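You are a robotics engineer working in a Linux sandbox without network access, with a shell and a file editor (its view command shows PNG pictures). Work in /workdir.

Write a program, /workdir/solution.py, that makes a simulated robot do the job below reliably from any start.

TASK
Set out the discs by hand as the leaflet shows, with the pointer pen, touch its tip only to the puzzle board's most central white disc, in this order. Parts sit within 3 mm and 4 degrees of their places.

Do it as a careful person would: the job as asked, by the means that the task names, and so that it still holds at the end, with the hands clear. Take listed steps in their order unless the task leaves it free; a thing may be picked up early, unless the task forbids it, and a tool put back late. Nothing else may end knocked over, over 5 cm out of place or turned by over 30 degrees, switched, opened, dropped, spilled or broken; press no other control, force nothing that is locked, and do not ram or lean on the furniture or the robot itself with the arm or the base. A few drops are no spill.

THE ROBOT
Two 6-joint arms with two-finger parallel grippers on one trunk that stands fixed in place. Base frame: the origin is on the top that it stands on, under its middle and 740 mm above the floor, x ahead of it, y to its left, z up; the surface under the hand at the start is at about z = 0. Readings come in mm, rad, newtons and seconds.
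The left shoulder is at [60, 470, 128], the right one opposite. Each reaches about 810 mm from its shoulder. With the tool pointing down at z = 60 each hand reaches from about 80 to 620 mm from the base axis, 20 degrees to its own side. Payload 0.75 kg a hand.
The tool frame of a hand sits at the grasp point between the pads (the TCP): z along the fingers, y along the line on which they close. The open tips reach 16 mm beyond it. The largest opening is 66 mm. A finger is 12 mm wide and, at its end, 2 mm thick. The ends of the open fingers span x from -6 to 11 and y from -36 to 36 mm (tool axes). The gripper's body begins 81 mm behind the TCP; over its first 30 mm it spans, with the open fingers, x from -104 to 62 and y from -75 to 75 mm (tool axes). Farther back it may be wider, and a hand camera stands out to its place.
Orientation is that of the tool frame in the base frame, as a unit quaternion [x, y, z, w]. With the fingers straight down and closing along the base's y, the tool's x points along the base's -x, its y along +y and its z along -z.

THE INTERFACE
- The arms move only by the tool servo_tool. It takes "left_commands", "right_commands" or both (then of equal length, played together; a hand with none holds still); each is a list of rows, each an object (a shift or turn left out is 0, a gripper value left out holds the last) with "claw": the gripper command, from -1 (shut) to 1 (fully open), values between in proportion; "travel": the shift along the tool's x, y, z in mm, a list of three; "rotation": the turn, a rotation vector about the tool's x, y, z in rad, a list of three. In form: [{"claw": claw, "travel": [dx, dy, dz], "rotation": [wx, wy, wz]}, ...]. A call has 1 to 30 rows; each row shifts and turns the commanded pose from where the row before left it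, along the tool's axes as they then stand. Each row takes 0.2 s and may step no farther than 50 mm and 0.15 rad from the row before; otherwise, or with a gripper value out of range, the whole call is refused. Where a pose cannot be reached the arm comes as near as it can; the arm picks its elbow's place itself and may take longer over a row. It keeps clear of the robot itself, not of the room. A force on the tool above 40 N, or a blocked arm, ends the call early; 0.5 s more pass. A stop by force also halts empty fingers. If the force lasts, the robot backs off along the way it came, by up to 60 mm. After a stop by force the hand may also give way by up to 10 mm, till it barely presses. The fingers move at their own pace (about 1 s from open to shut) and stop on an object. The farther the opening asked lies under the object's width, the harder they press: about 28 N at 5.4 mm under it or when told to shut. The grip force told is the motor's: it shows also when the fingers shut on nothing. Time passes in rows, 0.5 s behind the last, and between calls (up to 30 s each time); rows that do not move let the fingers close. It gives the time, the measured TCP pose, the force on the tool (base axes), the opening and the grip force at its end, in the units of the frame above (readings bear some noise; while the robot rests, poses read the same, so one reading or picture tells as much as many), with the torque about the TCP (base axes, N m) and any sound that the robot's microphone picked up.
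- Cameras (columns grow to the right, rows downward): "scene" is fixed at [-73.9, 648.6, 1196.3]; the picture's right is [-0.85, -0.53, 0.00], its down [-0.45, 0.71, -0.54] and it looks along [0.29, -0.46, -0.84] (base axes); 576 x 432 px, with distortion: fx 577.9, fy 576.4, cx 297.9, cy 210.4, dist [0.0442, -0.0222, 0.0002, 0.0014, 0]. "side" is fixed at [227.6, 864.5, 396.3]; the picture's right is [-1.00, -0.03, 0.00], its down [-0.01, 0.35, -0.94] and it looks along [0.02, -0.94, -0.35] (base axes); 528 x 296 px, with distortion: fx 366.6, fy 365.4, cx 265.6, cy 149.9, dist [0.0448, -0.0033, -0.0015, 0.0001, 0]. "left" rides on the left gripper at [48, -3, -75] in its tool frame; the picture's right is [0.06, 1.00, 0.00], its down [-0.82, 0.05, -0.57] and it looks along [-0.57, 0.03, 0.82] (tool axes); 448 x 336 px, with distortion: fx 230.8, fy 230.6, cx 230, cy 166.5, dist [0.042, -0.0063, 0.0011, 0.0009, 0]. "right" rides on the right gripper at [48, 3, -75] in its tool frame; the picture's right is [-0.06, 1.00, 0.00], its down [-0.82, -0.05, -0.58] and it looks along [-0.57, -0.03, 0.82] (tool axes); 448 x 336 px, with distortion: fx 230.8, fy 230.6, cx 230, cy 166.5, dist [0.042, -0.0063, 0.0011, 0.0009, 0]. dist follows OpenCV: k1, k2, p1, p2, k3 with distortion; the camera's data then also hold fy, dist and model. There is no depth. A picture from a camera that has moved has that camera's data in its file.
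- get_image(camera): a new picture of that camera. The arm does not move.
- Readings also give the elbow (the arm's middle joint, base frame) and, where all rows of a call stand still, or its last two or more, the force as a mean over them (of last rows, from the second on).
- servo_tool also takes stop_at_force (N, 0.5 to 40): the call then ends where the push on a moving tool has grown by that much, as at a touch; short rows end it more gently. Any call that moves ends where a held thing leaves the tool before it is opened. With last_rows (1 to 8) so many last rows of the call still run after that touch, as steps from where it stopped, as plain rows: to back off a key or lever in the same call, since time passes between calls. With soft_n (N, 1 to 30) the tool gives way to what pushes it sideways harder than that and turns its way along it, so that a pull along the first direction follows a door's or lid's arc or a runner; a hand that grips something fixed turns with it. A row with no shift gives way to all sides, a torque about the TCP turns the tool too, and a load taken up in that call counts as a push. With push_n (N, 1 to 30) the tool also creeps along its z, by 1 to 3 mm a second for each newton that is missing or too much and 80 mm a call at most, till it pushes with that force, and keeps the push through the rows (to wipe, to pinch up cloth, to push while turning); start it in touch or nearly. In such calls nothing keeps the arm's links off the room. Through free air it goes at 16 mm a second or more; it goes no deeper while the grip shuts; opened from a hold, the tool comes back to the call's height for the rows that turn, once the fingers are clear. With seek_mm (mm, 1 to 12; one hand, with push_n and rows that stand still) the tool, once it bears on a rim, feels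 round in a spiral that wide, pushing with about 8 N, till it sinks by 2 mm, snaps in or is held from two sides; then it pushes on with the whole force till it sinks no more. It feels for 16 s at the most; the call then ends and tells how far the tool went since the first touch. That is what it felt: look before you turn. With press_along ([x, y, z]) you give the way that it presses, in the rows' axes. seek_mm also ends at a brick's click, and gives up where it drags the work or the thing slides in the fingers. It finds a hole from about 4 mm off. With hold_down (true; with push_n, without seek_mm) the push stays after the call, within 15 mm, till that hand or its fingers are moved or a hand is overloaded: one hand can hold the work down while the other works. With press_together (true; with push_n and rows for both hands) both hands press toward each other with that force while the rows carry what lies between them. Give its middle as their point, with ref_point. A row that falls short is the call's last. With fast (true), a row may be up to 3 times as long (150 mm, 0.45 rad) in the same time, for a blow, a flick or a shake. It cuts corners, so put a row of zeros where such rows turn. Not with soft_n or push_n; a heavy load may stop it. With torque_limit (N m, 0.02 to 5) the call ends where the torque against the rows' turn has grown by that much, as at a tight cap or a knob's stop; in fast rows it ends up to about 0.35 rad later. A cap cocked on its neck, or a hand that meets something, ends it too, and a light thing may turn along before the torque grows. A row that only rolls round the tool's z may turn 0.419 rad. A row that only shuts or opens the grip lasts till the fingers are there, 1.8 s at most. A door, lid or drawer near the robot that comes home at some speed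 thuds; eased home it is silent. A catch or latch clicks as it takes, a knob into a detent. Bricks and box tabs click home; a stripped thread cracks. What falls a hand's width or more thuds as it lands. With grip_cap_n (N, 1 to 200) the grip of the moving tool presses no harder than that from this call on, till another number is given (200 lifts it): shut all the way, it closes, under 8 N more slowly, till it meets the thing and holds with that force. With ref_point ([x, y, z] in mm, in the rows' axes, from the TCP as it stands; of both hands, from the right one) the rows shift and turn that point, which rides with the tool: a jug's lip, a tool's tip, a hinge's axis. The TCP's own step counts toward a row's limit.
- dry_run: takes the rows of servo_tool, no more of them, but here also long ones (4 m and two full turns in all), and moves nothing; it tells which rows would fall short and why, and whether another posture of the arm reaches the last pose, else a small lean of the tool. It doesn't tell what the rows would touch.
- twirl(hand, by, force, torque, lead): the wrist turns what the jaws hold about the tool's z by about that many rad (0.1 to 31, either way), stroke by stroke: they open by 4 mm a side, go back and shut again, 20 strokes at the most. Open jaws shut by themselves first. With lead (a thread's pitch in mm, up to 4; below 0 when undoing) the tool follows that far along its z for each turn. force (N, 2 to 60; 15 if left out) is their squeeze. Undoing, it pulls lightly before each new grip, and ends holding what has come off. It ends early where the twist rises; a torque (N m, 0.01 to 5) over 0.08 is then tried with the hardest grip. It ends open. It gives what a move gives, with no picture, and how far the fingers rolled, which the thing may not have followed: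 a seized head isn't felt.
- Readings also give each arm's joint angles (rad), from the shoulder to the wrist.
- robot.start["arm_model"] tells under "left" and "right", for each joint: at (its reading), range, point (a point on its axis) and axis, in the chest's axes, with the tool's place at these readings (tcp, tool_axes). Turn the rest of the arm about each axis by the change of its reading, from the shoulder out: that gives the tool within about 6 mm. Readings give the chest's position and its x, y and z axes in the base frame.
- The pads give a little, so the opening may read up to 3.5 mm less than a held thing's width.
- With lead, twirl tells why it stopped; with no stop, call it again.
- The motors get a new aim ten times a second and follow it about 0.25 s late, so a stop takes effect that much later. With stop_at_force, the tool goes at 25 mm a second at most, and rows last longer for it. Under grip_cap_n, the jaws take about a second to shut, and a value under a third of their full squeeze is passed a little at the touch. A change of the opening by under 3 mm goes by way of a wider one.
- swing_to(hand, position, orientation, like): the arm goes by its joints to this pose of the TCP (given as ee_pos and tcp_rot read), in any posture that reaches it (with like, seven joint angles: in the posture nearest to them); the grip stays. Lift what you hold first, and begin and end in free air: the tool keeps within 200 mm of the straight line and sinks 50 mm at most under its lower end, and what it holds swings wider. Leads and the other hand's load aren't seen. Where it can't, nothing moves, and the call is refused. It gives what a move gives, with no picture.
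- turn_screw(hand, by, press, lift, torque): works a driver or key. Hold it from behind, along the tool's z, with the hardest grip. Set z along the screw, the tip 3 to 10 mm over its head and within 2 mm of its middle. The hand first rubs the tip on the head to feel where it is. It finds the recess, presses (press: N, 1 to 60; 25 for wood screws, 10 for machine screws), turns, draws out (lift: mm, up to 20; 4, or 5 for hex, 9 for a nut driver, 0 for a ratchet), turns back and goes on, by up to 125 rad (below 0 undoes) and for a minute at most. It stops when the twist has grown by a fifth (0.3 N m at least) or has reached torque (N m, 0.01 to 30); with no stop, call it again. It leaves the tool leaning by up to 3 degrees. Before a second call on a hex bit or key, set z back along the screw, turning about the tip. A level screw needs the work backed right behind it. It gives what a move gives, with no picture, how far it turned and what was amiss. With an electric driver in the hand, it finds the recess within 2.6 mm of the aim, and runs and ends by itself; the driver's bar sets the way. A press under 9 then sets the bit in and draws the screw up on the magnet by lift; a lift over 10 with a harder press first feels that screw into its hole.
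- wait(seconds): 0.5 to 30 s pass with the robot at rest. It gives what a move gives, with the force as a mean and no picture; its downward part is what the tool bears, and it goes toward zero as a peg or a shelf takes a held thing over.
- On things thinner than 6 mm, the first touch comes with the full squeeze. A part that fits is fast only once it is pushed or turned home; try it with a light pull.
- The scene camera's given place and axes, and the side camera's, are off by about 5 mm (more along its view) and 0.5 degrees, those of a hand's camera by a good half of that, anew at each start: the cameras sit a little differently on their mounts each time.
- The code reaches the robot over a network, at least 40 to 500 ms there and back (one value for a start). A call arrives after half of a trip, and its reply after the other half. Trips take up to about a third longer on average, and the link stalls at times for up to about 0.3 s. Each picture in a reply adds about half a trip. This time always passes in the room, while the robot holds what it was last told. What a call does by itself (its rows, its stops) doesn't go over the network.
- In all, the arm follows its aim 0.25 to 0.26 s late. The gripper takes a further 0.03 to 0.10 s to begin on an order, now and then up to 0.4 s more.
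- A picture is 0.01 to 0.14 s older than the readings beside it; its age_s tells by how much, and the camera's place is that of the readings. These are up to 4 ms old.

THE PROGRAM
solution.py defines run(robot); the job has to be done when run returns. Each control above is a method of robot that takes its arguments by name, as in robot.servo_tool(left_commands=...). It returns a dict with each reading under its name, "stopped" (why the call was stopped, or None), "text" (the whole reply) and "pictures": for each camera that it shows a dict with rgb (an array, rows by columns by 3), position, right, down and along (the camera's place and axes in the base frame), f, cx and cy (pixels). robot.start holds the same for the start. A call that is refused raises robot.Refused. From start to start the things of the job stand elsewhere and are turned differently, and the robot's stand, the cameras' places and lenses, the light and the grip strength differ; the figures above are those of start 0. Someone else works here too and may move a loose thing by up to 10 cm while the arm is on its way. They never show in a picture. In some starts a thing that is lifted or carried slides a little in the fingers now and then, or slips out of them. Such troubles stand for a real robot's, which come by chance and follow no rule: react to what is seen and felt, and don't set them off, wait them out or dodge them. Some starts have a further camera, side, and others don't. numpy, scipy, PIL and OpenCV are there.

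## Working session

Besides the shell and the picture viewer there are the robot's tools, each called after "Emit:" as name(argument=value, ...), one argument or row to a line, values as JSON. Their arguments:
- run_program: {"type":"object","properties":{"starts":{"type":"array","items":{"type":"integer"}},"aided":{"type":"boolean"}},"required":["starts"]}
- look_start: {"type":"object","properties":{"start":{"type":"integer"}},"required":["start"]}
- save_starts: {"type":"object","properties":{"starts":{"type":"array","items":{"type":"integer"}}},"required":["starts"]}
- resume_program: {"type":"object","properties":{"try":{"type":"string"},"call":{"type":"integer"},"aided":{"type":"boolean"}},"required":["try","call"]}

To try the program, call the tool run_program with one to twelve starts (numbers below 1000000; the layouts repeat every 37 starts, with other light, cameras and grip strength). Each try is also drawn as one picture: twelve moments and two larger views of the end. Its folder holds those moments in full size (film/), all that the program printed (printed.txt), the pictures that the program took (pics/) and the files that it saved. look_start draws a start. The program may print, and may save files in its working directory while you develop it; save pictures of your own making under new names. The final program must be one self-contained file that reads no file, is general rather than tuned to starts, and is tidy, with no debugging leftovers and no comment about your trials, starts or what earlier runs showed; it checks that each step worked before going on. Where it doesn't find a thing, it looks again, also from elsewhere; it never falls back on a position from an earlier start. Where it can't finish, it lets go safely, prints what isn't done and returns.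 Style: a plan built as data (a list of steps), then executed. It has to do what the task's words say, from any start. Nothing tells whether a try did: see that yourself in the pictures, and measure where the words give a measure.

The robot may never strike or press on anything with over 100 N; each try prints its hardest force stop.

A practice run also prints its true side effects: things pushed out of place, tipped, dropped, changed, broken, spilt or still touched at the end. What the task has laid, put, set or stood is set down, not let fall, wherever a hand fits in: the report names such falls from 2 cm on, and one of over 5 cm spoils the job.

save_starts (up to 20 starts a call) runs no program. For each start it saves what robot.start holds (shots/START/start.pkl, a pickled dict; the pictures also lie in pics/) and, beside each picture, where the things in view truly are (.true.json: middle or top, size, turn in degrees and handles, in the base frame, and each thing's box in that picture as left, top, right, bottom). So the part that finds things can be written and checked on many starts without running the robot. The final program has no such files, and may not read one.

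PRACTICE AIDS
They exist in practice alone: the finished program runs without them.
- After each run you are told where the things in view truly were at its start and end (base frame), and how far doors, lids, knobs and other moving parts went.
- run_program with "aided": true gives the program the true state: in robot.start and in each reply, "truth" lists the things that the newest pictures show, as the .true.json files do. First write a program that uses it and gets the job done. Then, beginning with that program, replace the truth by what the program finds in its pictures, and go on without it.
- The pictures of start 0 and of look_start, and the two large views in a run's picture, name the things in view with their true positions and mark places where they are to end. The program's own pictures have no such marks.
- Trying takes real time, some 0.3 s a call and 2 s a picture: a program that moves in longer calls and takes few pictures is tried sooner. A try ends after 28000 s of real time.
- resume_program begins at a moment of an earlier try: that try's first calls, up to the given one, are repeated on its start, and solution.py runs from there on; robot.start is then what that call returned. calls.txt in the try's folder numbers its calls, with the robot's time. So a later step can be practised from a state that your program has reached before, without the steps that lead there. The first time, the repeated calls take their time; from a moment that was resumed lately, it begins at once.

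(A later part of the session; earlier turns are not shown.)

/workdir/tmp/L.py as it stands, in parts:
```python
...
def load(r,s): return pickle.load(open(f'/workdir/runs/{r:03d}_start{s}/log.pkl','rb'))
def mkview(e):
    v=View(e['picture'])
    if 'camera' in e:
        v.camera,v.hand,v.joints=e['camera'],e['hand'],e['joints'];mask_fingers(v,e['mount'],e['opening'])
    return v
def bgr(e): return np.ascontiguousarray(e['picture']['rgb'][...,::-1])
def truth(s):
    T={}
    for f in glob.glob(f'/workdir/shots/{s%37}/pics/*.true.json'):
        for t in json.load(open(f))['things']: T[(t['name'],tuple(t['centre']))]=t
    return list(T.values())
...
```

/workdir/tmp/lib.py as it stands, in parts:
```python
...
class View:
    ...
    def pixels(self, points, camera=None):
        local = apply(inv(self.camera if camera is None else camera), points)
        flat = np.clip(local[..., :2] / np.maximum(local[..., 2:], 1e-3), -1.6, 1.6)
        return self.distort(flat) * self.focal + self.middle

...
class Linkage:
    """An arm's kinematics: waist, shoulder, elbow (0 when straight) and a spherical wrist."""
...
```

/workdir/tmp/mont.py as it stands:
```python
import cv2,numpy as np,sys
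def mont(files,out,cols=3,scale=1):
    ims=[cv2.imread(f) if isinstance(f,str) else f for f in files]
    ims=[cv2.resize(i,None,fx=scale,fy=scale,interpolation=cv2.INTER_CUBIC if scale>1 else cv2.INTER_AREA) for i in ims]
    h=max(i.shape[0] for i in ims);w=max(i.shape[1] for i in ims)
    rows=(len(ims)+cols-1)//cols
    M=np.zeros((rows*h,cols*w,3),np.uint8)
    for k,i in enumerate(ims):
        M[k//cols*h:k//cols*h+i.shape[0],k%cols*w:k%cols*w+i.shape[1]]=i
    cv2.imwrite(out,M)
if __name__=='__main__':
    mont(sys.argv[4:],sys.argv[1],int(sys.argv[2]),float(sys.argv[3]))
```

```bash
cd /workdir && cat src/f_job.py src/z_debug.py; cat tmp/L.py; cat tmp/t5.py
```

```text
# ---------------------------------------------------------------- what lies where

class Table:
    """What is known of the table, and the looks and journeys of the arms over it."""

    # Views about the board's middle: beyond it, beside it, height, roll and lean (in degrees).
    BOARD_VIEWS = ((-250, 0, 230, 0, 10), (-90, 0, 200, 50, 0), (-70, -50, 100, 85, 8), (-90, 0, 80, 0, -8),
                   (-60, 50, 100, -85, 0), (30, 0, 95, -160, 22), (-40, 0, 130, -60, 15), (-170, -40, 210, 30, -5))
    # Views over an arm's half of the table: degrees toward the middle, distance, height and lean.
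    SURVEY_VIEWS = ((75, 310, 225, 18), (50, 340, 225, 18), (27, 370, 225, 18), (4, 340, 225, 18),
                    (10, 200, 225, 24), (55, 190, 225, 24), (100, 200, 225, 24))

    def __init__(self, robot):
        self.robot = robot
        self.arms = [Arm(robot, "left"), Arm(robot, "right")]
        self.board = self.sheet = self.block = None
        self.board_views = []
        self.pattern, self.filled, self.discs = {}, set(), []

    def cell_pose(self, cell):
        """The pose of a disc that sits in this cell's pocket."""
        return self.board @ shift(*cell_point(cell) + UP * (DISC_HEIGHT / 2 - POCKET_DEPTH))

    def over_board(self, point, border=0.0):
        return np.abs(apply(inv(self.board), point)[:2]).max() < BOARD_HALF + border

    def nearest_arm(self, point):
        return min(self.arms, key=lambda arm: arm.distance(point))

    def space(self, arm, balls, without=()):
        stand = np.mean([each.shoulder - each.linkage.shoulder for each in self.arms], 0)
        solids = {"table": Solid(np.eye(4), (2000, 2000, 0), 0), "mast foot": Solid.post(stand, 50, 70),
                  "mast": Solid(shift(*stand + 50 * UP) @ turn("y", -20 * DEG), (0, 0, 600), 30)}
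        for each, (radius, top) in itertools.product(self.arms, ((95, 20), (72, 80), (56, 160))):
            solids[each, top] = Solid.post(each.shoulder, radius, top)
        if self.board is not None:
            solids["board"] = Solid(raised(self.board, -BOARD_TOP), (BOARD_HALF, BOARD_HALF, BOARD_TOP), 0)
        if self.sheet is not None:
            half = np.array([SHEET_WIDTH / 2, SHEET_LENGTH / 2, 50])
            solids["leaflet"] = Solid(self.sheet @ shift(0, half[1], -half[2]), half + 10, 0)
        if self.block is not None:
            solids["block"] = Solid(self.block, BLOCK_HALF + 3, 0)
            solids["pen"] = Solid.post(self.block[:3, 3], 20, HOLE_FLOOR + 2 * PEN_HALF[2] + 8)
        solids.update({disc: Solid(disc.pose, (0, 0, DISC_HEIGHT / 2), DISC_RADIUS) for disc in self.discs})
        solids.update({cell: Solid(self.cell_pose(cell), (0, 0, DISC_HEIGHT / 2), DISC_RADIUS) for cell in self.filled})
        return Space(arm, balls, [solid for name, solid in solids.items() if name not in without])

    def travel(self, arm, pose, opening=None, load=None, without=()):
        """Takes a hand to a pose by a clear way; with a load (balls in the hand's frame) it stays low."""
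        balls = hand_balls(opening or arm.opening)
        space = self.space(arm, balls if load is None else np.r_[balls, load], without)
        arm.trim = np.zeros(3)
        arm.follow(space.route(arm.goal, pose, load is not None), opening)

    def park(self, arm):
        rest = arm.pose_at(-arm.side * 5 * DEG, 210, 240, 0, 20 * DEG)
        if norm((arm.goal - rest)[:3, 3]) > 30:
            self.travel(arm, rest)

    def make_way(self, arm):
        for other in self.arms:
            if other is not arm:
                self.park(other)

    def look_from(self, arm, pose):
        self.travel(arm, arm.within_reach(pose), FULL_OPENING)
        return arm.look()

    def find_board(self):
        """Finds the board roughly, and its red stripe, with the fixed cameras."""
        self.make_way(None)
        views = []
        for name in ("scene", "side"):
            if name in self.robot.start["pictures"]:
                views.append(View(self.robot.get_image(camera=name)["pictures"][name]))
                field = spot_board(views)
                if field is not None:
                    self.board = field @ turn("z", stripe_side(views, field) * np.pi / 2)
                    return
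        raise Trouble("the board is not to be seen")

    def calibrate(self, arm):
        self.make_way(arm)
        outward, distance = arm.stance(self.board)[:2]
        views = [self.look_from(arm, arm.pose_at(outward + arm.side * beside / distance, distance + beyond, height,
                                                 arm.side * roll * DEG, lean * DEG))
                 for beyond, beside, height, roll, lean in self.BOARD_VIEWS]
        arm.calibrate(views, self.board)
        self.board_views += views

    def read_leaflet(self):
        """Takes the pattern from two agreeing pictures, with more looks where these are lacking."""
        def more_views():
            for arm, heading in itertools.product(self.arms, (0, 25, -25)):
                self.make_way(arm)
                yield self.look_from(arm, hand_pose(self.board[:3, 3] + (-30, 0, 180), heading * DEG, -8 * DEG))

        votes = Counter()
        for view in itertools.chain(self.board_views, more_views()):
            for pattern, corners in filter(None, (read_diagram(view, each) for each in find_diagrams(view))):
                sheet = fit_sheet(view, corners)
                self.sheet = self.sheet if sheet is None else sheet
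                votes[pattern] += 1
                if sheet is not None and votes[pattern] > 1:
                    self.pattern = dict(pattern)
                    return
        raise Trouble("the leaflet's plan view is not to be read")

    def note_discs(self, views):
        """Brings the list of loose discs in line with what these views show."""
        seated = [self.cell_pose(cell)[:3, 3] for cell in self.filled]
        found, unseen = [], []
        for disc in self.discs + [spot for view in views for spot in spot_discs(view)]:
            showing = [view for view in views if shows(view, disc.at, DISC_RADIUS + 2)]
            if not showing and disc in self.discs:
                unseen.append(disc)
            elif showing and all(norm(disc.at - point) > 25 for point in seated + [each.at for each in found]):
                pose, quality = self.fit_disc(showing, disc)
                if quality > 0.7:
                    found.append(Disc(disc.colour, pose))
        self.discs = found + [disc for disc in unseen if all(norm(disc.at - each.at) > 35 for each in found)]

    def fit_disc(self, views, disc):
        if not self.over_board(disc.at, DISC_RADIUS):
            return fit_shape(views, DISCS[disc.colour], shift(*disc.at[:2], DISC_HEIGHT / 2), (8, 8, 0.5, 0, 0, 0))
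        guess = shift(*disc.at[:2], BOARD_TOP + (DISC_HEIGHT - POCKET_DEPTH) / 2)
        return fit_shape(views, DISCS[disc.colour], guess, (8, 8, 3, 0.2, 0.2, 0), (8, 4, 2, 1.2))

    def note_block(self, views):
        guess = spot_block(views)
        showing = [view for view in views if shows(view, guess[:3, 3], BLOCK_HALF[0])]
        if showing:
            pose, quality = fit_shape(showing, BLOCK, guess, (10, 10, 0.5, 0, 0, 0.4), (10, 5, 2.5))
            if quality > 0.5:
                self.block = pose

    def survey(self, arm):
        self.make_way(arm)
        views = [self.look_from(arm, arm.pose_at(-arm.side * inward * DEG, distance, height, 0, lean * DEG))
                 for inward, distance, height, lean in self.SURVEY_VIEWS]
        self.note_discs(views)
        self.note_block(views)


# ---------------------------------------------------------------- the job

class Job(Table):
    PICK_OPENING, HOLD_OPENING, RELEASE_OPENING = 58.0, 28.0, 48.0
    HOVER = 36.0
    ENTRY_TILT, RELEASE_TILT = 13 * DEG, 4 * DEG

    def grip_pose(self, disc, heading, lean):
        """Holds a disc by the ends of the pads, so that its lower part is free to enter a pocket."""
        height = max(disc.at[2] + 1.0, (BOARD_TOP + 5.5) * self.over_board(disc.at)) + 4 * abs(np.sin(lean))
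        return hand_pose((*disc.at[:2], height), heading, lean) @ shift(0, 0, 4)

    def entry_pose(self, cell, heading, tilt, ahead=0.0, height=0.0):
        """A disc's pose, dipped by the tilt along the heading, with its underside over a pocket."""
        mouth = apply(self.board, cell_point(cell))
        return (shift(*mouth) @ turn("z", heading) @ shift(ahead * np.sign(tilt), 0, height) @ turn("y", tilt)
                @ shift(0, 0, DISC_HEIGHT / 2))

    def plan_transfer(self, arm, disc, cell):
        """The easiest (strain, lean, heading to pick, heading to place, tilt) from a disc to a cell."""
        support = "board" if self.over_board(disc.at) else "table"
        at_disc = self.space(arm, hand_balls(self.PICK_OPENING), (disc, support, "table"))
        at_cell = self.space(arm, hand_balls(self.RELEASE_OPENING), (disc, "board", "table"))
        rolls = np.arange(-165, 166, 15) * DEG
        to_disc, to_cell = arm.stance(disc.pose)[0], arm.stance(self.cell_pose(cell))[0]
        plans = []
        for lean in np.array([-20, -10, 0, 10, 20, 28, 35]) * DEG:
            held = hand_pose((0, 0, 1), 0, lean) @ shift(0, 0, 4)
            picks = [(at_disc.strain([self.grip_pose(disc, to_disc + roll, lean)], self.HOVER), to_disc + roll)
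                     for roll in rolls]
            places = [(at_cell.strain([self.entry_pose(cell, to_cell + roll, sign * tilt) @ held
                                       for tilt in (self.ENTRY_TILT, self.RELEASE_TILT)], self.HOVER),
                       to_cell + roll, sign)
                      for roll in rolls for sign in (1, -1) if lean + sign * self.ENTRY_TILT > -25 * DEG]
            pick, place = min(picks), min(places)
            plans.append((pick[0] + place[0] + 12 * lean ** 2, lean, pick[1], *place[1:]))
        return min(plans)

    def choose_disc(self, cell):
        """The disc for this cell under the sharing-out that asks least reach of the arms."""
        colour = self.pattern[cell]
        cells = [each for each in self.pattern if self.pattern[each] == colour and each not in self.filled]
        discs = [disc for disc in self.discs if disc.colour == colour]
        if not discs:
            raise Trouble(f"no loose {colour} disc is to be seen")
        cells = sorted(cells, key=lambda each: each != cell)[:len(discs)]

        def effort(disc, target):
            return (norm(disc.at - target) > 30) * (self.nearest_arm(disc.at).distance(target) ** 2
                                                    + 10 * norm(disc.at - target))

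        efforts = [[effort(disc, self.cell_pose(each)[:3, 3]) for disc in discs] for each in cells]
        return discs[linear_sum_assignment(efforts)[1][0]]

    def pick(self, arm, disc, heading, lean):
        self.travel(arm, raised(self.grip_pose(disc, heading, lean), self.HOVER), self.PICK_OPENING)
        pose, quality = self.fit_disc([arm.look()], disc)
        note('see', pose[:3, 3] - disc.at, quality)
        if quality < 0.6:
            raise Trouble("the disc is no longer where it lay")
        grip = self.grip_pose(Disc(disc.colour, pose), heading, lean)
        arm.descend(grip, (26, 16), 3.0)
        arm.descend(grip, (8, 4, 0.7), 2.0)
        arm.set_opening(self.HOLD_OPENING)
        note('grip', (arm.pose - grip)[:3, 3], arm.opening)
        self.discs.remove(disc)
        self.check_hold(arm, 2 * DISC_RADIUS)
        held = inv(arm.pose) @ pose @ turn("z", heading)
        arm.move(raised(grip, self.HOVER))
        return held

    def check_hold(self, arm, width):
        if not width - 4.5 < arm.opening < width + 2.5:
            raise Trouble("the fingers hold nothing")

    def place(self, arm, colour, held, cell, heading, sign):
        def hand(tilt, ahead, height):
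            return self.entry_pose(cell, heading, sign * tilt, ahead, height) @ inv(held)

        load = np.c_[apply(held, ring(8) * 14), [7] * 8]
        self.travel(arm, hand(self.ENTRY_TILT, -5, self.HOVER), load=load)
        view = arm.look()
        self.check_hold(arm, 2 * DISC_RADIUS)
        seen = see_board(view, self.board)
        note('board', None if seen is None else dg(untwist(inv(self.board) @ seen)))
        pose, quality = fit_shape([view], DISCS[colour], view.hand @ held, (6, 0.5, 3, 0.02, 0.2, 0))
        note('held', dg(untwist(inv(view.hand @ held) @ pose))[:5], quality)
        held = inv(view.hand) @ pose
        self.board = seen
        def dbg(tag):
            v = arm.look(); b = see_board(v, self.board)
            p, q = fit_shape([v], DISCS[colour], v.hand @ held, (1, 0.5, 1, 0.02, 0.2, 0))
            note(tag, dg(untwist(inv(self.entry_pose(cell, heading, 0)) @ v.hand @ held))[[0, 1, 2, 4]], 'piv', dg(untwist(inv(v.hand @ held) @ p))[4], 'tip', (inv(self.board) @ v.hand)[2, 3], None if b is None else (inv(self.board) @ b)[:3, 3])
        arm.descend(hand(self.ENTRY_TILT, -5, 0), (27, 19, 13, 8), 1.0)
        arm.follow([hand(self.ENTRY_TILT, -5, height) for height in np.linspace(5, -3, 4)])
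        dbg('down')
        arm.follow([hand(self.ENTRY_TILT, ahead, -3) for ahead in np.linspace(-3.5, 2, 4)])
        dbg('fwd')
        arm.follow([hand(tilt, 1.5, -5) for tilt in np.linspace(self.ENTRY_TILT, self.RELEASE_TILT, 5)])
        dbg('level')
        arm.follow([hand(self.RELEASE_TILT, 0, -3)] * 2, self.RELEASE_OPENING)
        arm.move(raised(arm.goal, self.HOVER + 6))
        view = arm.look()
        pose, quality = self.fit_disc([view], Disc(colour, self.cell_pose(cell)))
        note('seat', (inv(self.cell_pose(cell)) @ pose)[:3, 3], np.degrees(np.arccos(pose[2, 2])), quality)
        self.filled.add(cell)

    def set_disc(self, cell):
        disc = self.choose_disc(cell)
        arm = self.nearest_arm(disc.at)
        strain, lean, pick_heading, place_heading, sign = self.plan_transfer(arm, disc, cell)
        note('\n' + cell_name(cell), arm.name, strain, np.degrees([lean, pick_heading - arm.stance(disc.pose)[0], place_heading - arm.stance(self.cell_pose(cell))[0]]), sign, round(arm.distance(self.cell_pose(cell)[:3, 3])))
        if strain == np.inf:
            raise Trouble("no arm can take the disc there")
        self.make_way(arm)
        held = self.pick(arm, disc, pick_heading, lean)
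        self.place(arm, disc.colour, held, cell, place_heading, sign)


def run(robot):
    job = Job(robot)
    job.find_board()
    for arm in job.arms:
        job.calibrate(arm)
        job.survey(arm)
    job.read_leaflet()
    note(len(job.discs), job.block is not None)
    for cell in sorted(job.pattern, key=lambda cell: job.pattern[cell] != "white"):
        try:
            job.set_disc(cell)
        except Trouble as t:
            print(t)


# ---- development wrapper
import pickle, time, traceback
np.set_printoptions(precision=1, suppress=True, linewidth=200)
def dg(v): return np.r_[v[:3], np.degrees(v[3:])]
LOG = []
NOTES = []
def note(*a):
    NOTES.append(' '.join(f'{x:.2f}' if isinstance(x, float) else '[' + ' '.join(f'{y:.1f}' for y in x) + ']' if isinstance(x, np.ndarray) else str(x) for x in a))
JOBS = []
_look, _follow, _run, _init = Arm.look, Arm.follow, run, Job.__init__
def _caller():
    return '/'.join(f.name for f in traceback.extract_stack()[-7:-2] if f.name not in ('run', '<module>', 'execute', '<listcomp>', 'move', 'retry'))
class Spy:
    def __init__(self, robot):
        self._r = robot; self.start = robot.start; self.Refused = robot.Refused; self.n = 0; self.last = None
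    def __getattr__(self, name):
        def call(**k):
            self.n += 1
            self.last = getattr(self._r, name)(**k)
            t = self.last.get('text', '')
            if self.last.get('stopped') or 'sound' in t.lower() or 'thud' in t.lower():
                print(f'  [{self.n}] {_caller()} stopped={self.last.get("stopped")}', [l for l in t.split('\n') if 'sound' in l.lower() or 'thud' in l.lower()])
            if name == 'get_image' and k['camera'] in ('scene', 'side'):
                LOG.append(dict(kind='fixed', n=self.n, picture=self.last['pictures'][k['camera']], truth=self.last.get('truth')))
            return self.last
        return call
def look(self):
    view = _look(self)
    LOG.append(dict(kind='look', n=self.robot.n, arm=self.name, by=_caller(), picture=self.robot.last['pictures'][self.name], view=view,
                    opening=self.opening, mount=self.mount, truth=self.robot.last.get('truth'), board=JOBS[0].board))
    return view
def follow(self, poses, *a, **k):
    try:
        return _follow(self, poses, *a, **k)
    finally:
        LOG.append(dict(kind='move', n=self.robot.n, arm=self.name, by=_caller(), goal=poses[-1], trim=self.trim.copy(), pose=self.pose, rows=len(poses),
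                        reply={k: v for k, v in self.reply.items() if k not in ('pictures', 'arm_model')}, command=self.command, board=JOBS[0].board))
def init(self, robot):
    JOBS.append(self); _init(self, robot)
Arm.look, Arm.follow, Job.__init__ = look, follow, init
def run(robot):
    t0 = time.process_time(); spy = Spy(robot)
    try:
        _run(spy)
    except Exception:
        print('\n'.join(l for l in traceback.format_exc().split('\n') if l.strip(' ~^'))[-420:])
    for e in LOG:
        if 'view' in e:
            v = e.pop('view'); e.update(camera=v.camera, hand=v.hand, joints=v.joints)
    job = JOBS[0]
    arms = {a.name: dict(offsets=a.offsets, flange=a.flange, foot=a.foot, mount=a.mount, told_mount=a.told_mount) for a in job.arms}
    pickle.dump(dict(start=robot.start, log=LOG, arms=arms, board=job.board), open('log.pkl', 'wb'))
    open('notes.txt', 'w').write(' | '.join(NOTES) + '\n')
    print('calls', spy.n, 'cpu', round(time.process_time() - t0))
import pickle,time,json,glob,sys
exec(open('/workdir/tmp/lib.py').read())
exec(open('/workdir/tmp/mont.py').read().split("if __name__")[0])
np.set_printoptions(precision=1,suppress=True,linewidth=200)
def dg(v): return np.r_[v[:3],np.degrees(v[3:])]
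def load(r,s): return pickle.load(open(f'/workdir/runs/{r:03d}_start{s}/log.pkl','rb'))
def mkview(e):
    v=View(e['picture'])
    if 'camera' in e:
        v.camera,v.hand,v.joints=e['camera'],e['hand'],e['joints'];mask_fingers(v,e['mount'],e['opening'])
    return v
def bgr(e): return np.ascontiguousarray(e['picture']['rgb'][...,::-1])
def truth(s):
    T={}
    for f in glob.glob(f'/workdir/shots/{s%37}/pics/*.true.json'):
        for t in json.load(open(f))['things']: T[(t['name'],tuple(t['centre']))]=t
    return list(T.values())
def true_board(s):
    b=[t for t in truth(s) if t['name']=='puzzle board'][0]
    return shift(*b['centre'][:2],18)@turn('z',b['yaw']*DEG)
exec(open('/workdir/tmp/L.py').read())
def note(*a):pass
class R:pass
def mkjob(s):
    r=R();r.start=pickle.load(open(f'/workdir/shots/{s}/start.pkl','rb'));job=Job(r);job.board=true_board(s)
    for t in truth(s):
        if t['name']=='puzzle disc':job.discs.append(Disc('white' if t['tilt']>90 else 'black',shift(*t['centre'][:2],6.5)))
        if t['name']=='pen block':job.block=shift(*t['centre'])@turn('z',t['yaw']*DEG)
        if t['name']=='leaflet':job.sheet=shift(*t['centre'][:2],0)@turn('z',t['yaw']*DEG)@shift(0,-97,0)@turn('x',SHEET_SLOPE)
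    job.pattern={(1,1):'white',(2,2):'white',(2,1):'black',(2,3):'black',(3,2):'black',(3,3):'black',(4,3):'black'}
    return job
if __name__=='__main__':
  for s in map(int,sys.argv[1:]):
    job=mkjob(s);out=[];t=time.time()
    for arm in job.arms:
        def follow(poses,opening=None,arm=arm):arm.goal=poses[-1];arm.path=poses
        arm.follow=follow;job.park(arm)
    for cell in job.pattern:
        disc=job.choose_disc(cell);arm=job.nearest_arm(disc.at)
        strain,lean,h1,h2,sign=job.plan_transfer(arm,disc,cell);z=0
        try:
            job.make_way(arm);g=job.grip_pose(disc,h1,lean);job.travel(arm,raised(g,36),58)
            held=inv(g)@disc.pose@turn('z',h1);job.discs.remove(disc)
            job.travel(arm,job.entry_pose(cell,h2,sign*13*DEG,-3.5,36)@inv(held),40,load=np.c_[apply(held, ring(8) * 14), [7] * 8])
            z=max((p@held)[2,3] for p in arm.path)-6.5
        except Trouble as e:z=-1
        if disc in job.discs:job.discs.remove(disc)
        job.filled.add(cell);out.append(f"{arm.name[0]}{strain:.0f}/{lean/DEG:.0f}/{(h2-arm.stance(job.cell_pose(cell))[0])/DEG:.0f}{'+' if sign>0 else '-'}"+(f' Z{z:.0f}' if not 0<z<56 else ''))
    print(s,*out,f'{time.time()-t:.0f}s',sep='  ')
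```

View /workdir/start0/pics/000_scene.png

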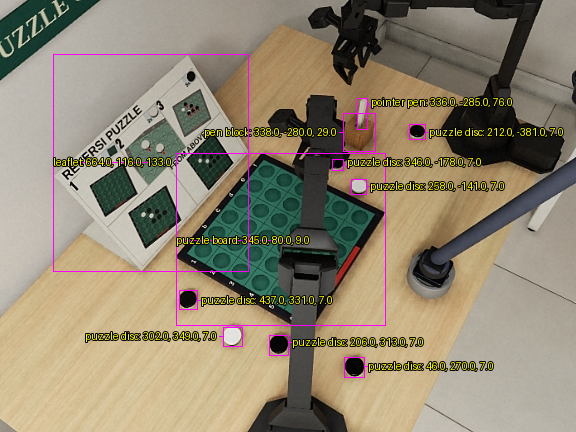

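```bash
cd /workdir && ls runs tmp; python3 - <<'E'
exec(open('/workdir/tmp/L.py').read())
for s in range(37):
    T=truth(s)
    p=[t for t in T if 'pen' in t['name']]
    b=[t for t in T if t['name']=='puzzle board'][0]
    print(s,[(t['name'][:7],np.round(t['centre']).tolist(),round(t['yaw']),round(t.get('tilt',0))) for t in p],np.round(b['centre'][:2]),round(b['yaw']))
print([t for t in truth(0) if 'pen' in t['name']])
E
```

```text
runs:
002_start1
004_start0
005_start0
005_start32
005_start6
005_start7
006_start0
006_start7
007_start1
007_start12
007_start15
007_start21
007_start25
007_start33
007_start35
007_start8
008_start1
008_start25
008_start33
008_start35
009_start0
009_start1
010_start0
010_start1
011_start0

tmp:
L.py
base.py
cal.py
cal0.pkl
cal32.pkl
cal6.pkl
cal7.pkl
fin.py
fing.py
fit0.pkl
fit32.pkl
fit6.pkl
fit7.pkl
grid.py
hdr.py
kin.py
leaf.py
lib.py
m.png
m2.png
mont.py
mv.py
obs0.pkl
obs32.pkl
obs6.pkl
obs7.pkl
plot.py
r1.py
r2.py
r3.py
surv.py
t1.py
t2.py
t3.py
t4.py
t5.py
t6.py
t7.py
0 [('pointer', [336.0, -285.0, 76.0], -93, 2), ('pen blo', [338.0, -280.0, 29.0], -93, 0)] [345.  80.] -90
1 [('pointer', [459.0, -271.0, 76.0], -92, 2), ('pen blo', [461.0, -266.0, 29.0], -92, 0)] [302.  61.] -92
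2 [('pointer', [415.0, -276.0, 76.0], -92, 2), ('pen blo', [416.0, -271.0, 29.0], -92, 0)] [390. -34.] -89
3 [('pointer', [356.0, -254.0, 76.0], -110, 2), ('pen blo', [359.0, -249.0, 29.0], -110, 0)] [249.  21.] -91
4 [('pointer', [354.0, -314.0, 76.0], -101, 2), ('pen blo', [357.0, -309.0, 29.0], -101, 0)] [356.  98.] -91
5 [('pointer', [475.0, -302.0, 76.0], -69, 2), ('pen blo', [475.0, -297.0, 29.0], -69, 0)] [393.  27.] -92
6 [('pointer', [380.0, -266.0, 76.0], -116, 2), ('pen blo', [384.0, -262.0, 29.0], -116, 0)] [343.  70.] -88
7 [('pointer', [459.0, -287.0, 76.0], -104, 2), ('pen blo', [462.0, -282.0, 29.0], -104, 0)] [408.  33.] -90
8 [('pointer', [386.0, -376.0, 76.0], -114, 2), ('pen blo', [389.0, -372.0, 29.0], -114, 0)] [292. -26.] -88
9 [('pointer', [392.0, -349.0, 76.0], -121, 2), ('pen blo', [396.0, -346.0, 29.0], -121, 0)] [359.  60.] -92
10 [('pointer', [355.0, -260.0, 76.0], -73, 2), ('pen blo', [355.0, -255.0, 29.0], -73, 0)] [310.  72.] -88
11 [('pointer', [406.0, -352.0, 76.0], -91, 2), ('pen blo', [408.0, -347.0, 29.0], -91, 0)] [366.  23.] -90
12 [('pointer', [457.0, -320.0, 76.0], -84, 2), ('pen blo', [458.0, -315.0, 29.0], -84, 0)] [347. -76.] -90
13 [('pointer', [497.0, -292.0, 76.0], -69, 2), ('pen blo', [496.0, -287.0, 29.0], -69, 0)] [356.  90.] -91
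14 [('pointer', [366.0, -277.0, 76.0], -108, 2), ('pen blo', [369.0, -272.0, 29.0], -108, 0)] [296.  76.] -93
15 [('pointer', [289.0, -379.0, 76.0], -66, 2), ('pen blo', [288.0, -374.0, 29.0], -66, 0)] [285.   9.] -92
16 [('pointer', [459.0, -293.0, 76.0], -56, 2), ('pen blo', [457.0, -288.0, 29.0], -56, 0)] [304.  94.] -96
17 [('pointer', [365.0, -230.0, 76.0], -76, 2), ('pen blo', [365.0, -225.0, 29.0], -76, 0)] [311.  25.] -88
18 [('pointer', [227.0, -247.0, 76.0], -87, 2), ('pen blo', [229.0, -242.0, 29.0], -87, 0)] [343.  86.] -89
19 [('pointer', [425.0, -305.0, 76.0], -101, 2), ('pen blo', [427.0, -300.0, 29.0], -101, 0)] [355.  91.] -90
20 [('pointer', [352.0, -253.0, 76.0], -96, 2), ('pen blo', [354.0, -248.0, 29.0], -96, 0)] [298.  84.] -90
21 [('pointer', [464.0, -234.0, 76.0], -63, 2), ('pen blo', [463.0, -228.0, 29.0], -63, 0)] [355. 107.] -91
22 [('pointer', [444.0, -323.0, 76.0], -88, 2), ('pen blo', [446.0, -317.0, 29.0], -88, 0)] [354.  30.] -89
23 [('pointer', [434.0, -285.0, 76.0], -62, 2), ('pen blo', [433.0, -279.0, 29.0], -62, 0)] [359.  33.] -82
24 [('pointer', [419.0, -254.0, 76.0], -91, 2), ('pen blo', [420.0, -248.0, 29.0], -91, 0)] [335.  72.] -91
25 [('pointer', [265.0, -361.0, 76.0], -53, 2), ('pen blo', [263.0, -356.0, 29.0], -53, 0)] [361. -18.] -90
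26 [('pointer', [352.0, -342.0, 76.0], -88, 2), ('pen blo', [354.0, -337.0, 29.0], -88, 0)] [267.  38.] -83
27 [('pointer', [433.0, -263.0, 76.0], -82, 2), ('pen blo', [433.0, -258.0, 29.0], -82, 0)] [339.  63.] -90
28 [('pointer', [286.0, -270.0, 76.0], -121, 2), ('pen blo', [289.0, -266.0, 29.0], -121, 0)] [345.  80.] -90
29 [('pointer', [429.0, -349.0, 76.0], -85, 2), ('pen blo', [431.0, -344.0, 29.0], -85, 0)] [398.  18.] -87
30 [('pointer', [529.0, -351.0, 76.0], -75, 2), ('pen blo', [529.0, -345.0, 29.0], -75, 0)] [395. -20.] -90
31 [('pointer', [425.0, -386.0, 76.0], -75, 2), ('pen blo', [425.0, -381.0, 29.0], -75, 0)] [396. -50.] -176
32 [('pointer', [392.0, -361.0, 76.0], -96, 2), ('pen blo', [394.0, -356.0, 29.0], -96, 0)] [284.  43.] 4
33 [('pointer', [374.0, -293.0, 76.0], -60, 2), ('pen blo', [373.0, -288.0, 29.0], -60, 0)] [337.  69.] -85
34 [('pointer', [358.0, -243.0, 76.0], -111, 2), ('pen blo', [361.0, -238.0, 29.0], -111, 0)] [257.  26.] -86
35 [('pointer', [281.0, -435.0, 76.0], -83, 2), ('pen blo', [282.0, -430.0, 29.0], -83, 0)] [245. -80.] -89
36 [('pointer', [420.0, -338.0, 76.0], -118, 2), ('pen blo', [424.0, -335.0, 29.0], -118, 0)] [339. -21.] -92
[{'name': 'pointer pen', 'centre': [336.0, -285.0, 76.0], 'size': [18.0, 12.0, 140.0], 'yaw': -93.0, 'tilt': 2, 'foot_top_z': [6.0, 146.0]}, {'name': 'pen block', 'centre': [338.0, -280.0, 29.0], 'size': [60.0, 60.0, 58.0], 'yaw': -93.0, 'tilt': 0, 'foot_top_z': [0.0, 58.0]}]
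```

```bash
cd /workdir && cat tmp/mont.py; python3 - <<'E'
exec(open('/workdir/tmp/L.py').read())
out=[]
for r,s in [(7,1),(7,12),(7,15),(7,21),(7,25),(7,33),(7,35),(7,8),(10,0),(10,1)]:
    D=load(r,s)
    p=[t for t in truth(s) if t['name']=='pointer pen'][0]
    c=np.array(p['centre'])
    best=[]
    for e in D['log']:
        if e['kind']!='look':continue
        v=mkview(e)
        px=v.pixels(np.array([c+[0,0,70],c-[0,0,70]]))
        if (px>20).all() and (px[:,0]<428).all() and (px[:,1]<316).all():
            best.append((norm(v.camera[:3,3]-c),e,px))
    best.sort(key=lambda x:x[0])
    for d,e,px in best[:1]:
        m=px.mean(0).astype(int)
        im=cv2.copyMakeBorder(bgr(e),80,80,80,80,0)[m[1]:m[1]+160,m[0]:m[0]+160]
        out.append(cv2.resize(im,None,fx=2,fy=2,interpolation=cv2.INTER_CUBIC));print(s,round(d))
while len(out)%4:out.append(out[0]*0)
cv2.imwrite('tmp/m.png',np.vstack([np.hstack(out[i:i+4]) for i in range(0,len(out),4)]))
E
```

```text
import cv2,numpy as np,sys
def mont(files,out,cols=3,scale=1):
    ims=[cv2.imread(f) if isinstance(f,str) else f for f in files]
    ims=[cv2.resize(i,None,fx=scale,fy=scale,interpolation=cv2.INTER_CUBIC if scale>1 else cv2.INTER_AREA) for i in ims]
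    h=max(i.shape[0] for i in ims);w=max(i.shape[1] for i in ims)
    rows=(len(ims)+cols-1)//cols
    M=np.zeros((rows*h,cols*w,3),np.uint8)
    for k,i in enumerate(ims):
        M[k//cols*h:k//cols*h+i.shape[0],k%cols*w:k%cols*w+i.shape[1]]=i
    cv2.imwrite(out,M)
if __name__=='__main__':
    mont(sys.argv[4:],sys.argv[1],int(sys.argv[2]),float(sys.argv[3]))
0 251
1 270
```

View /workdir/tmp/m.png

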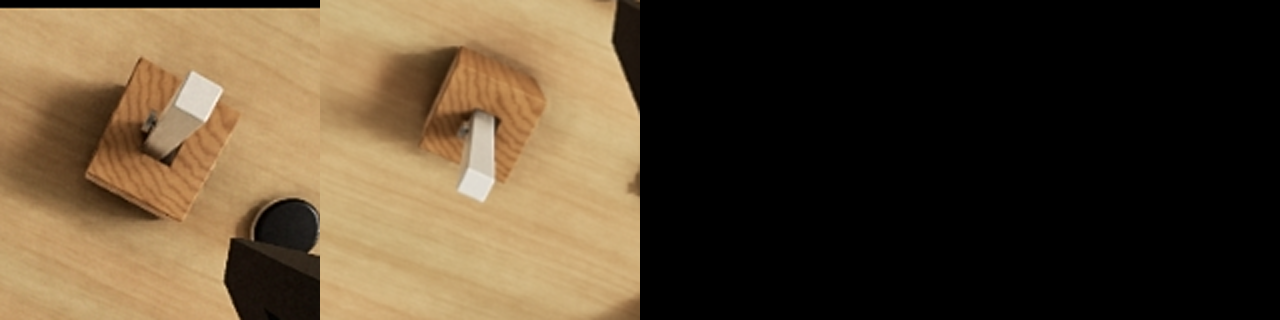

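```bash
cd /workdir && python3 - <<'E'
import re
for s in (0,1):
    for l in open(f'runs/010_start{s}/notes.txt').read().split('\n')[1:]:
        parts=[p for p in l.split(' | ') if not p.startswith(('down','fwd','level'))]
        print(' '.join(parts).replace('d [','[')[:420])
E
cat runs/010_start1/printed.txt; python3 - <<'E'
exec(open('/workdir/tmp/L.py').read())
D=load(10,0)
e=[e for e in D['log'] if e['kind']=='move'][40]
print(e['reply'].keys()); print(e['reply']['text'][:700])
L=Linkage(D['start']['arm_model']['right'],D['start']['chest position']);print(L.upper,L.fore,L.hand,L.limits)
E
```

```text
b2 left 0.03 [0.0 0.0 0.0] -1 477 see [0.2 0.2 -0.6] 1.00 [-0.4 0.9 0.0] [1.5 -0.2 0.1] grip [0.3 0.4 0.3] 38.60 boar[-0.1 0.0 -0.2 -0.0 0.0 -0.1] hel[1.7 0.6 1.2 0.1 -0.2] 1.06 [-0.4 -0.3 0.2] seat [-0.3 -1.3 1.0] 2.59 1.00 
c3 right 4.07 [28.0 15.0 -165.0] 1 656 see [-0.1 0.0 0.5] 1.00 [-0.7 0.2 -0.5] [-0.0 0.1 0.9] grip [-0.5 -1.1 0.6] 38.40 boar[0.5 0.2 0.3 0.1 -0.1 0.1] hel[-0.1 0.2 0.4 0.0 -2.1] 0.91 [0.3 -0.4 -0.9] seat [0.4 0.6 1.4] 2.26 1.00 
c2 left 0.39 [0.0 0.0 0.0] -1 514 see [-0.0 0.2 -0.6] 1.00 [1.7 1.9 0.4] [0.5 0.1 -0.2] grip [-1.1 1.9 0.1] 38.50 boar[-0.5 -0.3 -0.2 0.0 0.2 -0.0] hel[-0.2 1.0 0.9 -0.0 2.7] 0.74 [-1.1 1.2 -1.5] [-0.5 -0.2 -0.1] seat [1.0 -0.2 -1.3] 1.28 0.96 
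c4 left 0.11 [0.0 0.0 15.0] 1 443 see [0.1 0.1 -0.7] 1.00 [-0.2 -0.3 -1.0] [0.2 0.5 0.0] grip [-0.4 -0.1 0.0] 38.40 boar[0.5 0.1 0.6 -0.0 -0.1 -0.0] hel[0.5 -0.1 0.1 0.3 0.7] 0.97 [-1.0 0.3 -0.8] [0.6 -0.3 -1.1] seat [0.6 0.9 -1.9] 2.79 0.94 
d3 right 1.96 [-10.0 0.0 0.0] -1 608 see [-0.2 0.4 -0.4] 0.96 [-1.5 0.4 0.5] [0.2 0.2 1.1] grip [-0.7 -1.9 -0.8] 38.50 boar[-0.5 -0.2 -0.1 -0.0 -0.0 0.0] hel[-1.0 -0.7 0.6 0.2 2.2] 0.97 [-1.2 -2.7 -3.9] [0.6 -0.2 -0.8] seat [0.3 1.3 -2.1] 1.49 0.88 
d4 left 0.46 [0.0 0.0 15.0] 1 489 see [0.3 -0.4 -0.1] 1.00 [-1.0 0.4 0.2] [-0.2 1.1 -0.5] grip [0.3 -1.1 0.7] 38.40 boar[0.4 0.3 -0.1 -0.0 0.0 0.0] hel[1.2 0.4 -0.5 -0.3 -0.7] 0.97 [-0.5 0.4 -0.2] seat [-0.1 0.9 -1.6] 4.32 0.94 
e4 right 0.03 [0.0 0.0 0.0] -1 535 see [0.7 0.4 0.1] 0.94 [-0.3 -0.4 -1.5] [0.7 -0.7 0.3] grip [-1.5 -0.7 0.1] 38.40 boar[-0.5 -0.3 -0.2 0.0 0.0 0.0] hel[-0.2 0.1 -0.3 0.2 0.3] 0.91 [-0.2 -0.4 -1.3] seat [0.2 -0.5 -1.4] 3.38 0.90

b2 right 0.06 [0.0 0.0 0.0] -1 480 see [0.2 -0.1 -0.1] 0.88 [-1.3 0.2 -0.2] [0.4 0.4 -0.0] grip [-0.5 -0.5 0.2] 38.40 boar[0.0 0.2 -0.1 -0.0 0.0 0.0] hel[-1.3 0.1 1.2 -0.0 0.5] 0.94 [0.0 0.1 -0.8] seat [0.4 0.6 1.2] 5.28 0.96 
c3 left 0.11 [0.0 0.0 0.0] -1 485 see [0.1 0.6 0.1] 1.00 [0.2 -0.5 -0.0] [-0.9 -0.2 -0.2] grip [0.8 0.4 0.5] 38.40 boar[0.2 -0.8 0.4 0.1 -0.1 -0.0] hel[-0.1 0.8 0.9 0.1 0.8] 1.00 [-0.1 -0.2 -0.4] seat [1.5 0.5 0.9] 2.75 1.00 
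c2 right 0.70 [0.0 0.0 -30.0] -1 532 see [0.3 0.5 -0.6] 0.98 [0.5 -0.1 -0.5] [-0.0 1.1 1.1] grip [-0.8 -1.1 0.3] 38.40 boar[-0.0 0.6 -0.3 -0.1 0.1 0.0] hel[-2.1 -0.9 0.9 -0.1 0.1] 1.00 [0.2 -0.8 -1.1] seat [-0.2 0.1 -2.2] 1.66 0.92 
c4 right 0.69 [-10.0 0.0 -30.0] -1 571 see [0.3 0.5 -1.0] 0.96 [-0.0 0.0 -0.5] [-0.6 -2.1 -1.6] [-0.4 0.2 -0.0] grip [-0.7 -0.6 -0.1] 38.40 boar[0.2 0.2 0.0 0.1 0.0 0.0] hel[-0.9 -0.2 0.7 -0.0 1.3] 0.88 [1.0 -1.2 -0.5] [-0.2 -0.4 -0.5] seat [-0.2 -0.5 -2.0] 0.79 0.98 
d3 left 0.11 [0.0 -15.0 0.0] 1 438 see [0.3 0.2 -0.4] 1.00 [-0.1 -0.1 -0.5] [-0.4 -0.6 0.6] grip [0.6 1.0 0.9] 38.40 boar[-0.3 -0.2 -0.2 -0.1 0.0 -0.1] hel[1.0 0.2 0.9 -0.2 0.0] 0.97 [-0.3 0.3 -0.5] seat [-0.7 -0.9 -0.9] 6.44 0.94 
d4 left 0.80 [10.0 -15.0 15.0] -1 468 see [0.5 -0.2 0.1] 0.98 [0.6 0.4 -2.3] [0.9 0.3 -17.4] grip [2.5 0.7 19.0] 28.20 
e4 left 0.10 [0.0 0.0 0.0] 1 426 see [0.2 0.4 -0.4] 1.00 [-0.2 -0.5 -19.5] [-0.7 0.2 -19.7] grip [-0.0 -0.7 20.1] 28.20

the fingers hold nothing
the fingers hold nothing
calls 272 cpu 16
dict_keys(['stopped', 'text', 'time_s', 'left_ee_pos', 'left_tcp_rot', 'left_ft_force', 'left_moment', 'left_opening', 'left_gripper_force', 'left_joint angles', 'left_elbow', 'right_ee_pos', 'right_tcp_rot', 'right_ft_force', 'right_moment', 'right_opening', 'right_gripper_force', 'right_joint angles', 'right_elbow', "left joints allow a turn about the tool's z of", 'chest position', 'chest axes', 'truth'])
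time_s: 159.9
left_ee_pos: [306.5, 347.0, 19.6]
left_tcp_rot: [0.252, 0.968, -0.01, 0.008]
left_ft_force: [-3.3, 1.7, -0.1]
left_moment: [0.03, 0.04, 0.02]
left_opening: 38.6
left_gripper_force: 27.5
left_joint angles: [0.452, -0.01, 0.0, 2.353, 0.024, 0.778, -0.075]
left_elbow: [111.1, 444.9, 429.1]
right_ee_pos: [280.3, -452.9, 255.5]
right_tcp_rot: [-0.033, 0.986, -0.02, -0.163]
right_ft_force: [-0.2, 1.1, -0.6]
right_moment: [-0.05, -0.03, 0.02]
right_opening: 66.0
right_gripper_force: 0.1
right_joint angles: [0.094, -0.243, 0.0, 1.777, -0.021, 1.936, 0.024]
right_elbow: [46.0, -470.9, 434.0]
left joints allow a turn about the tool's z of: [2.967, -3.142]
chest position: [-0.1, 0.0, 127.
305.9216402937197 300.0006833325551 199.73217066862316 [[-3.1  3.1]
 [-1.6  1.4]
 [ 0.2  2.9]
 [-3.1  3.1]
 [ 0.2  2.2]
 [-3.1  3.1]]
```

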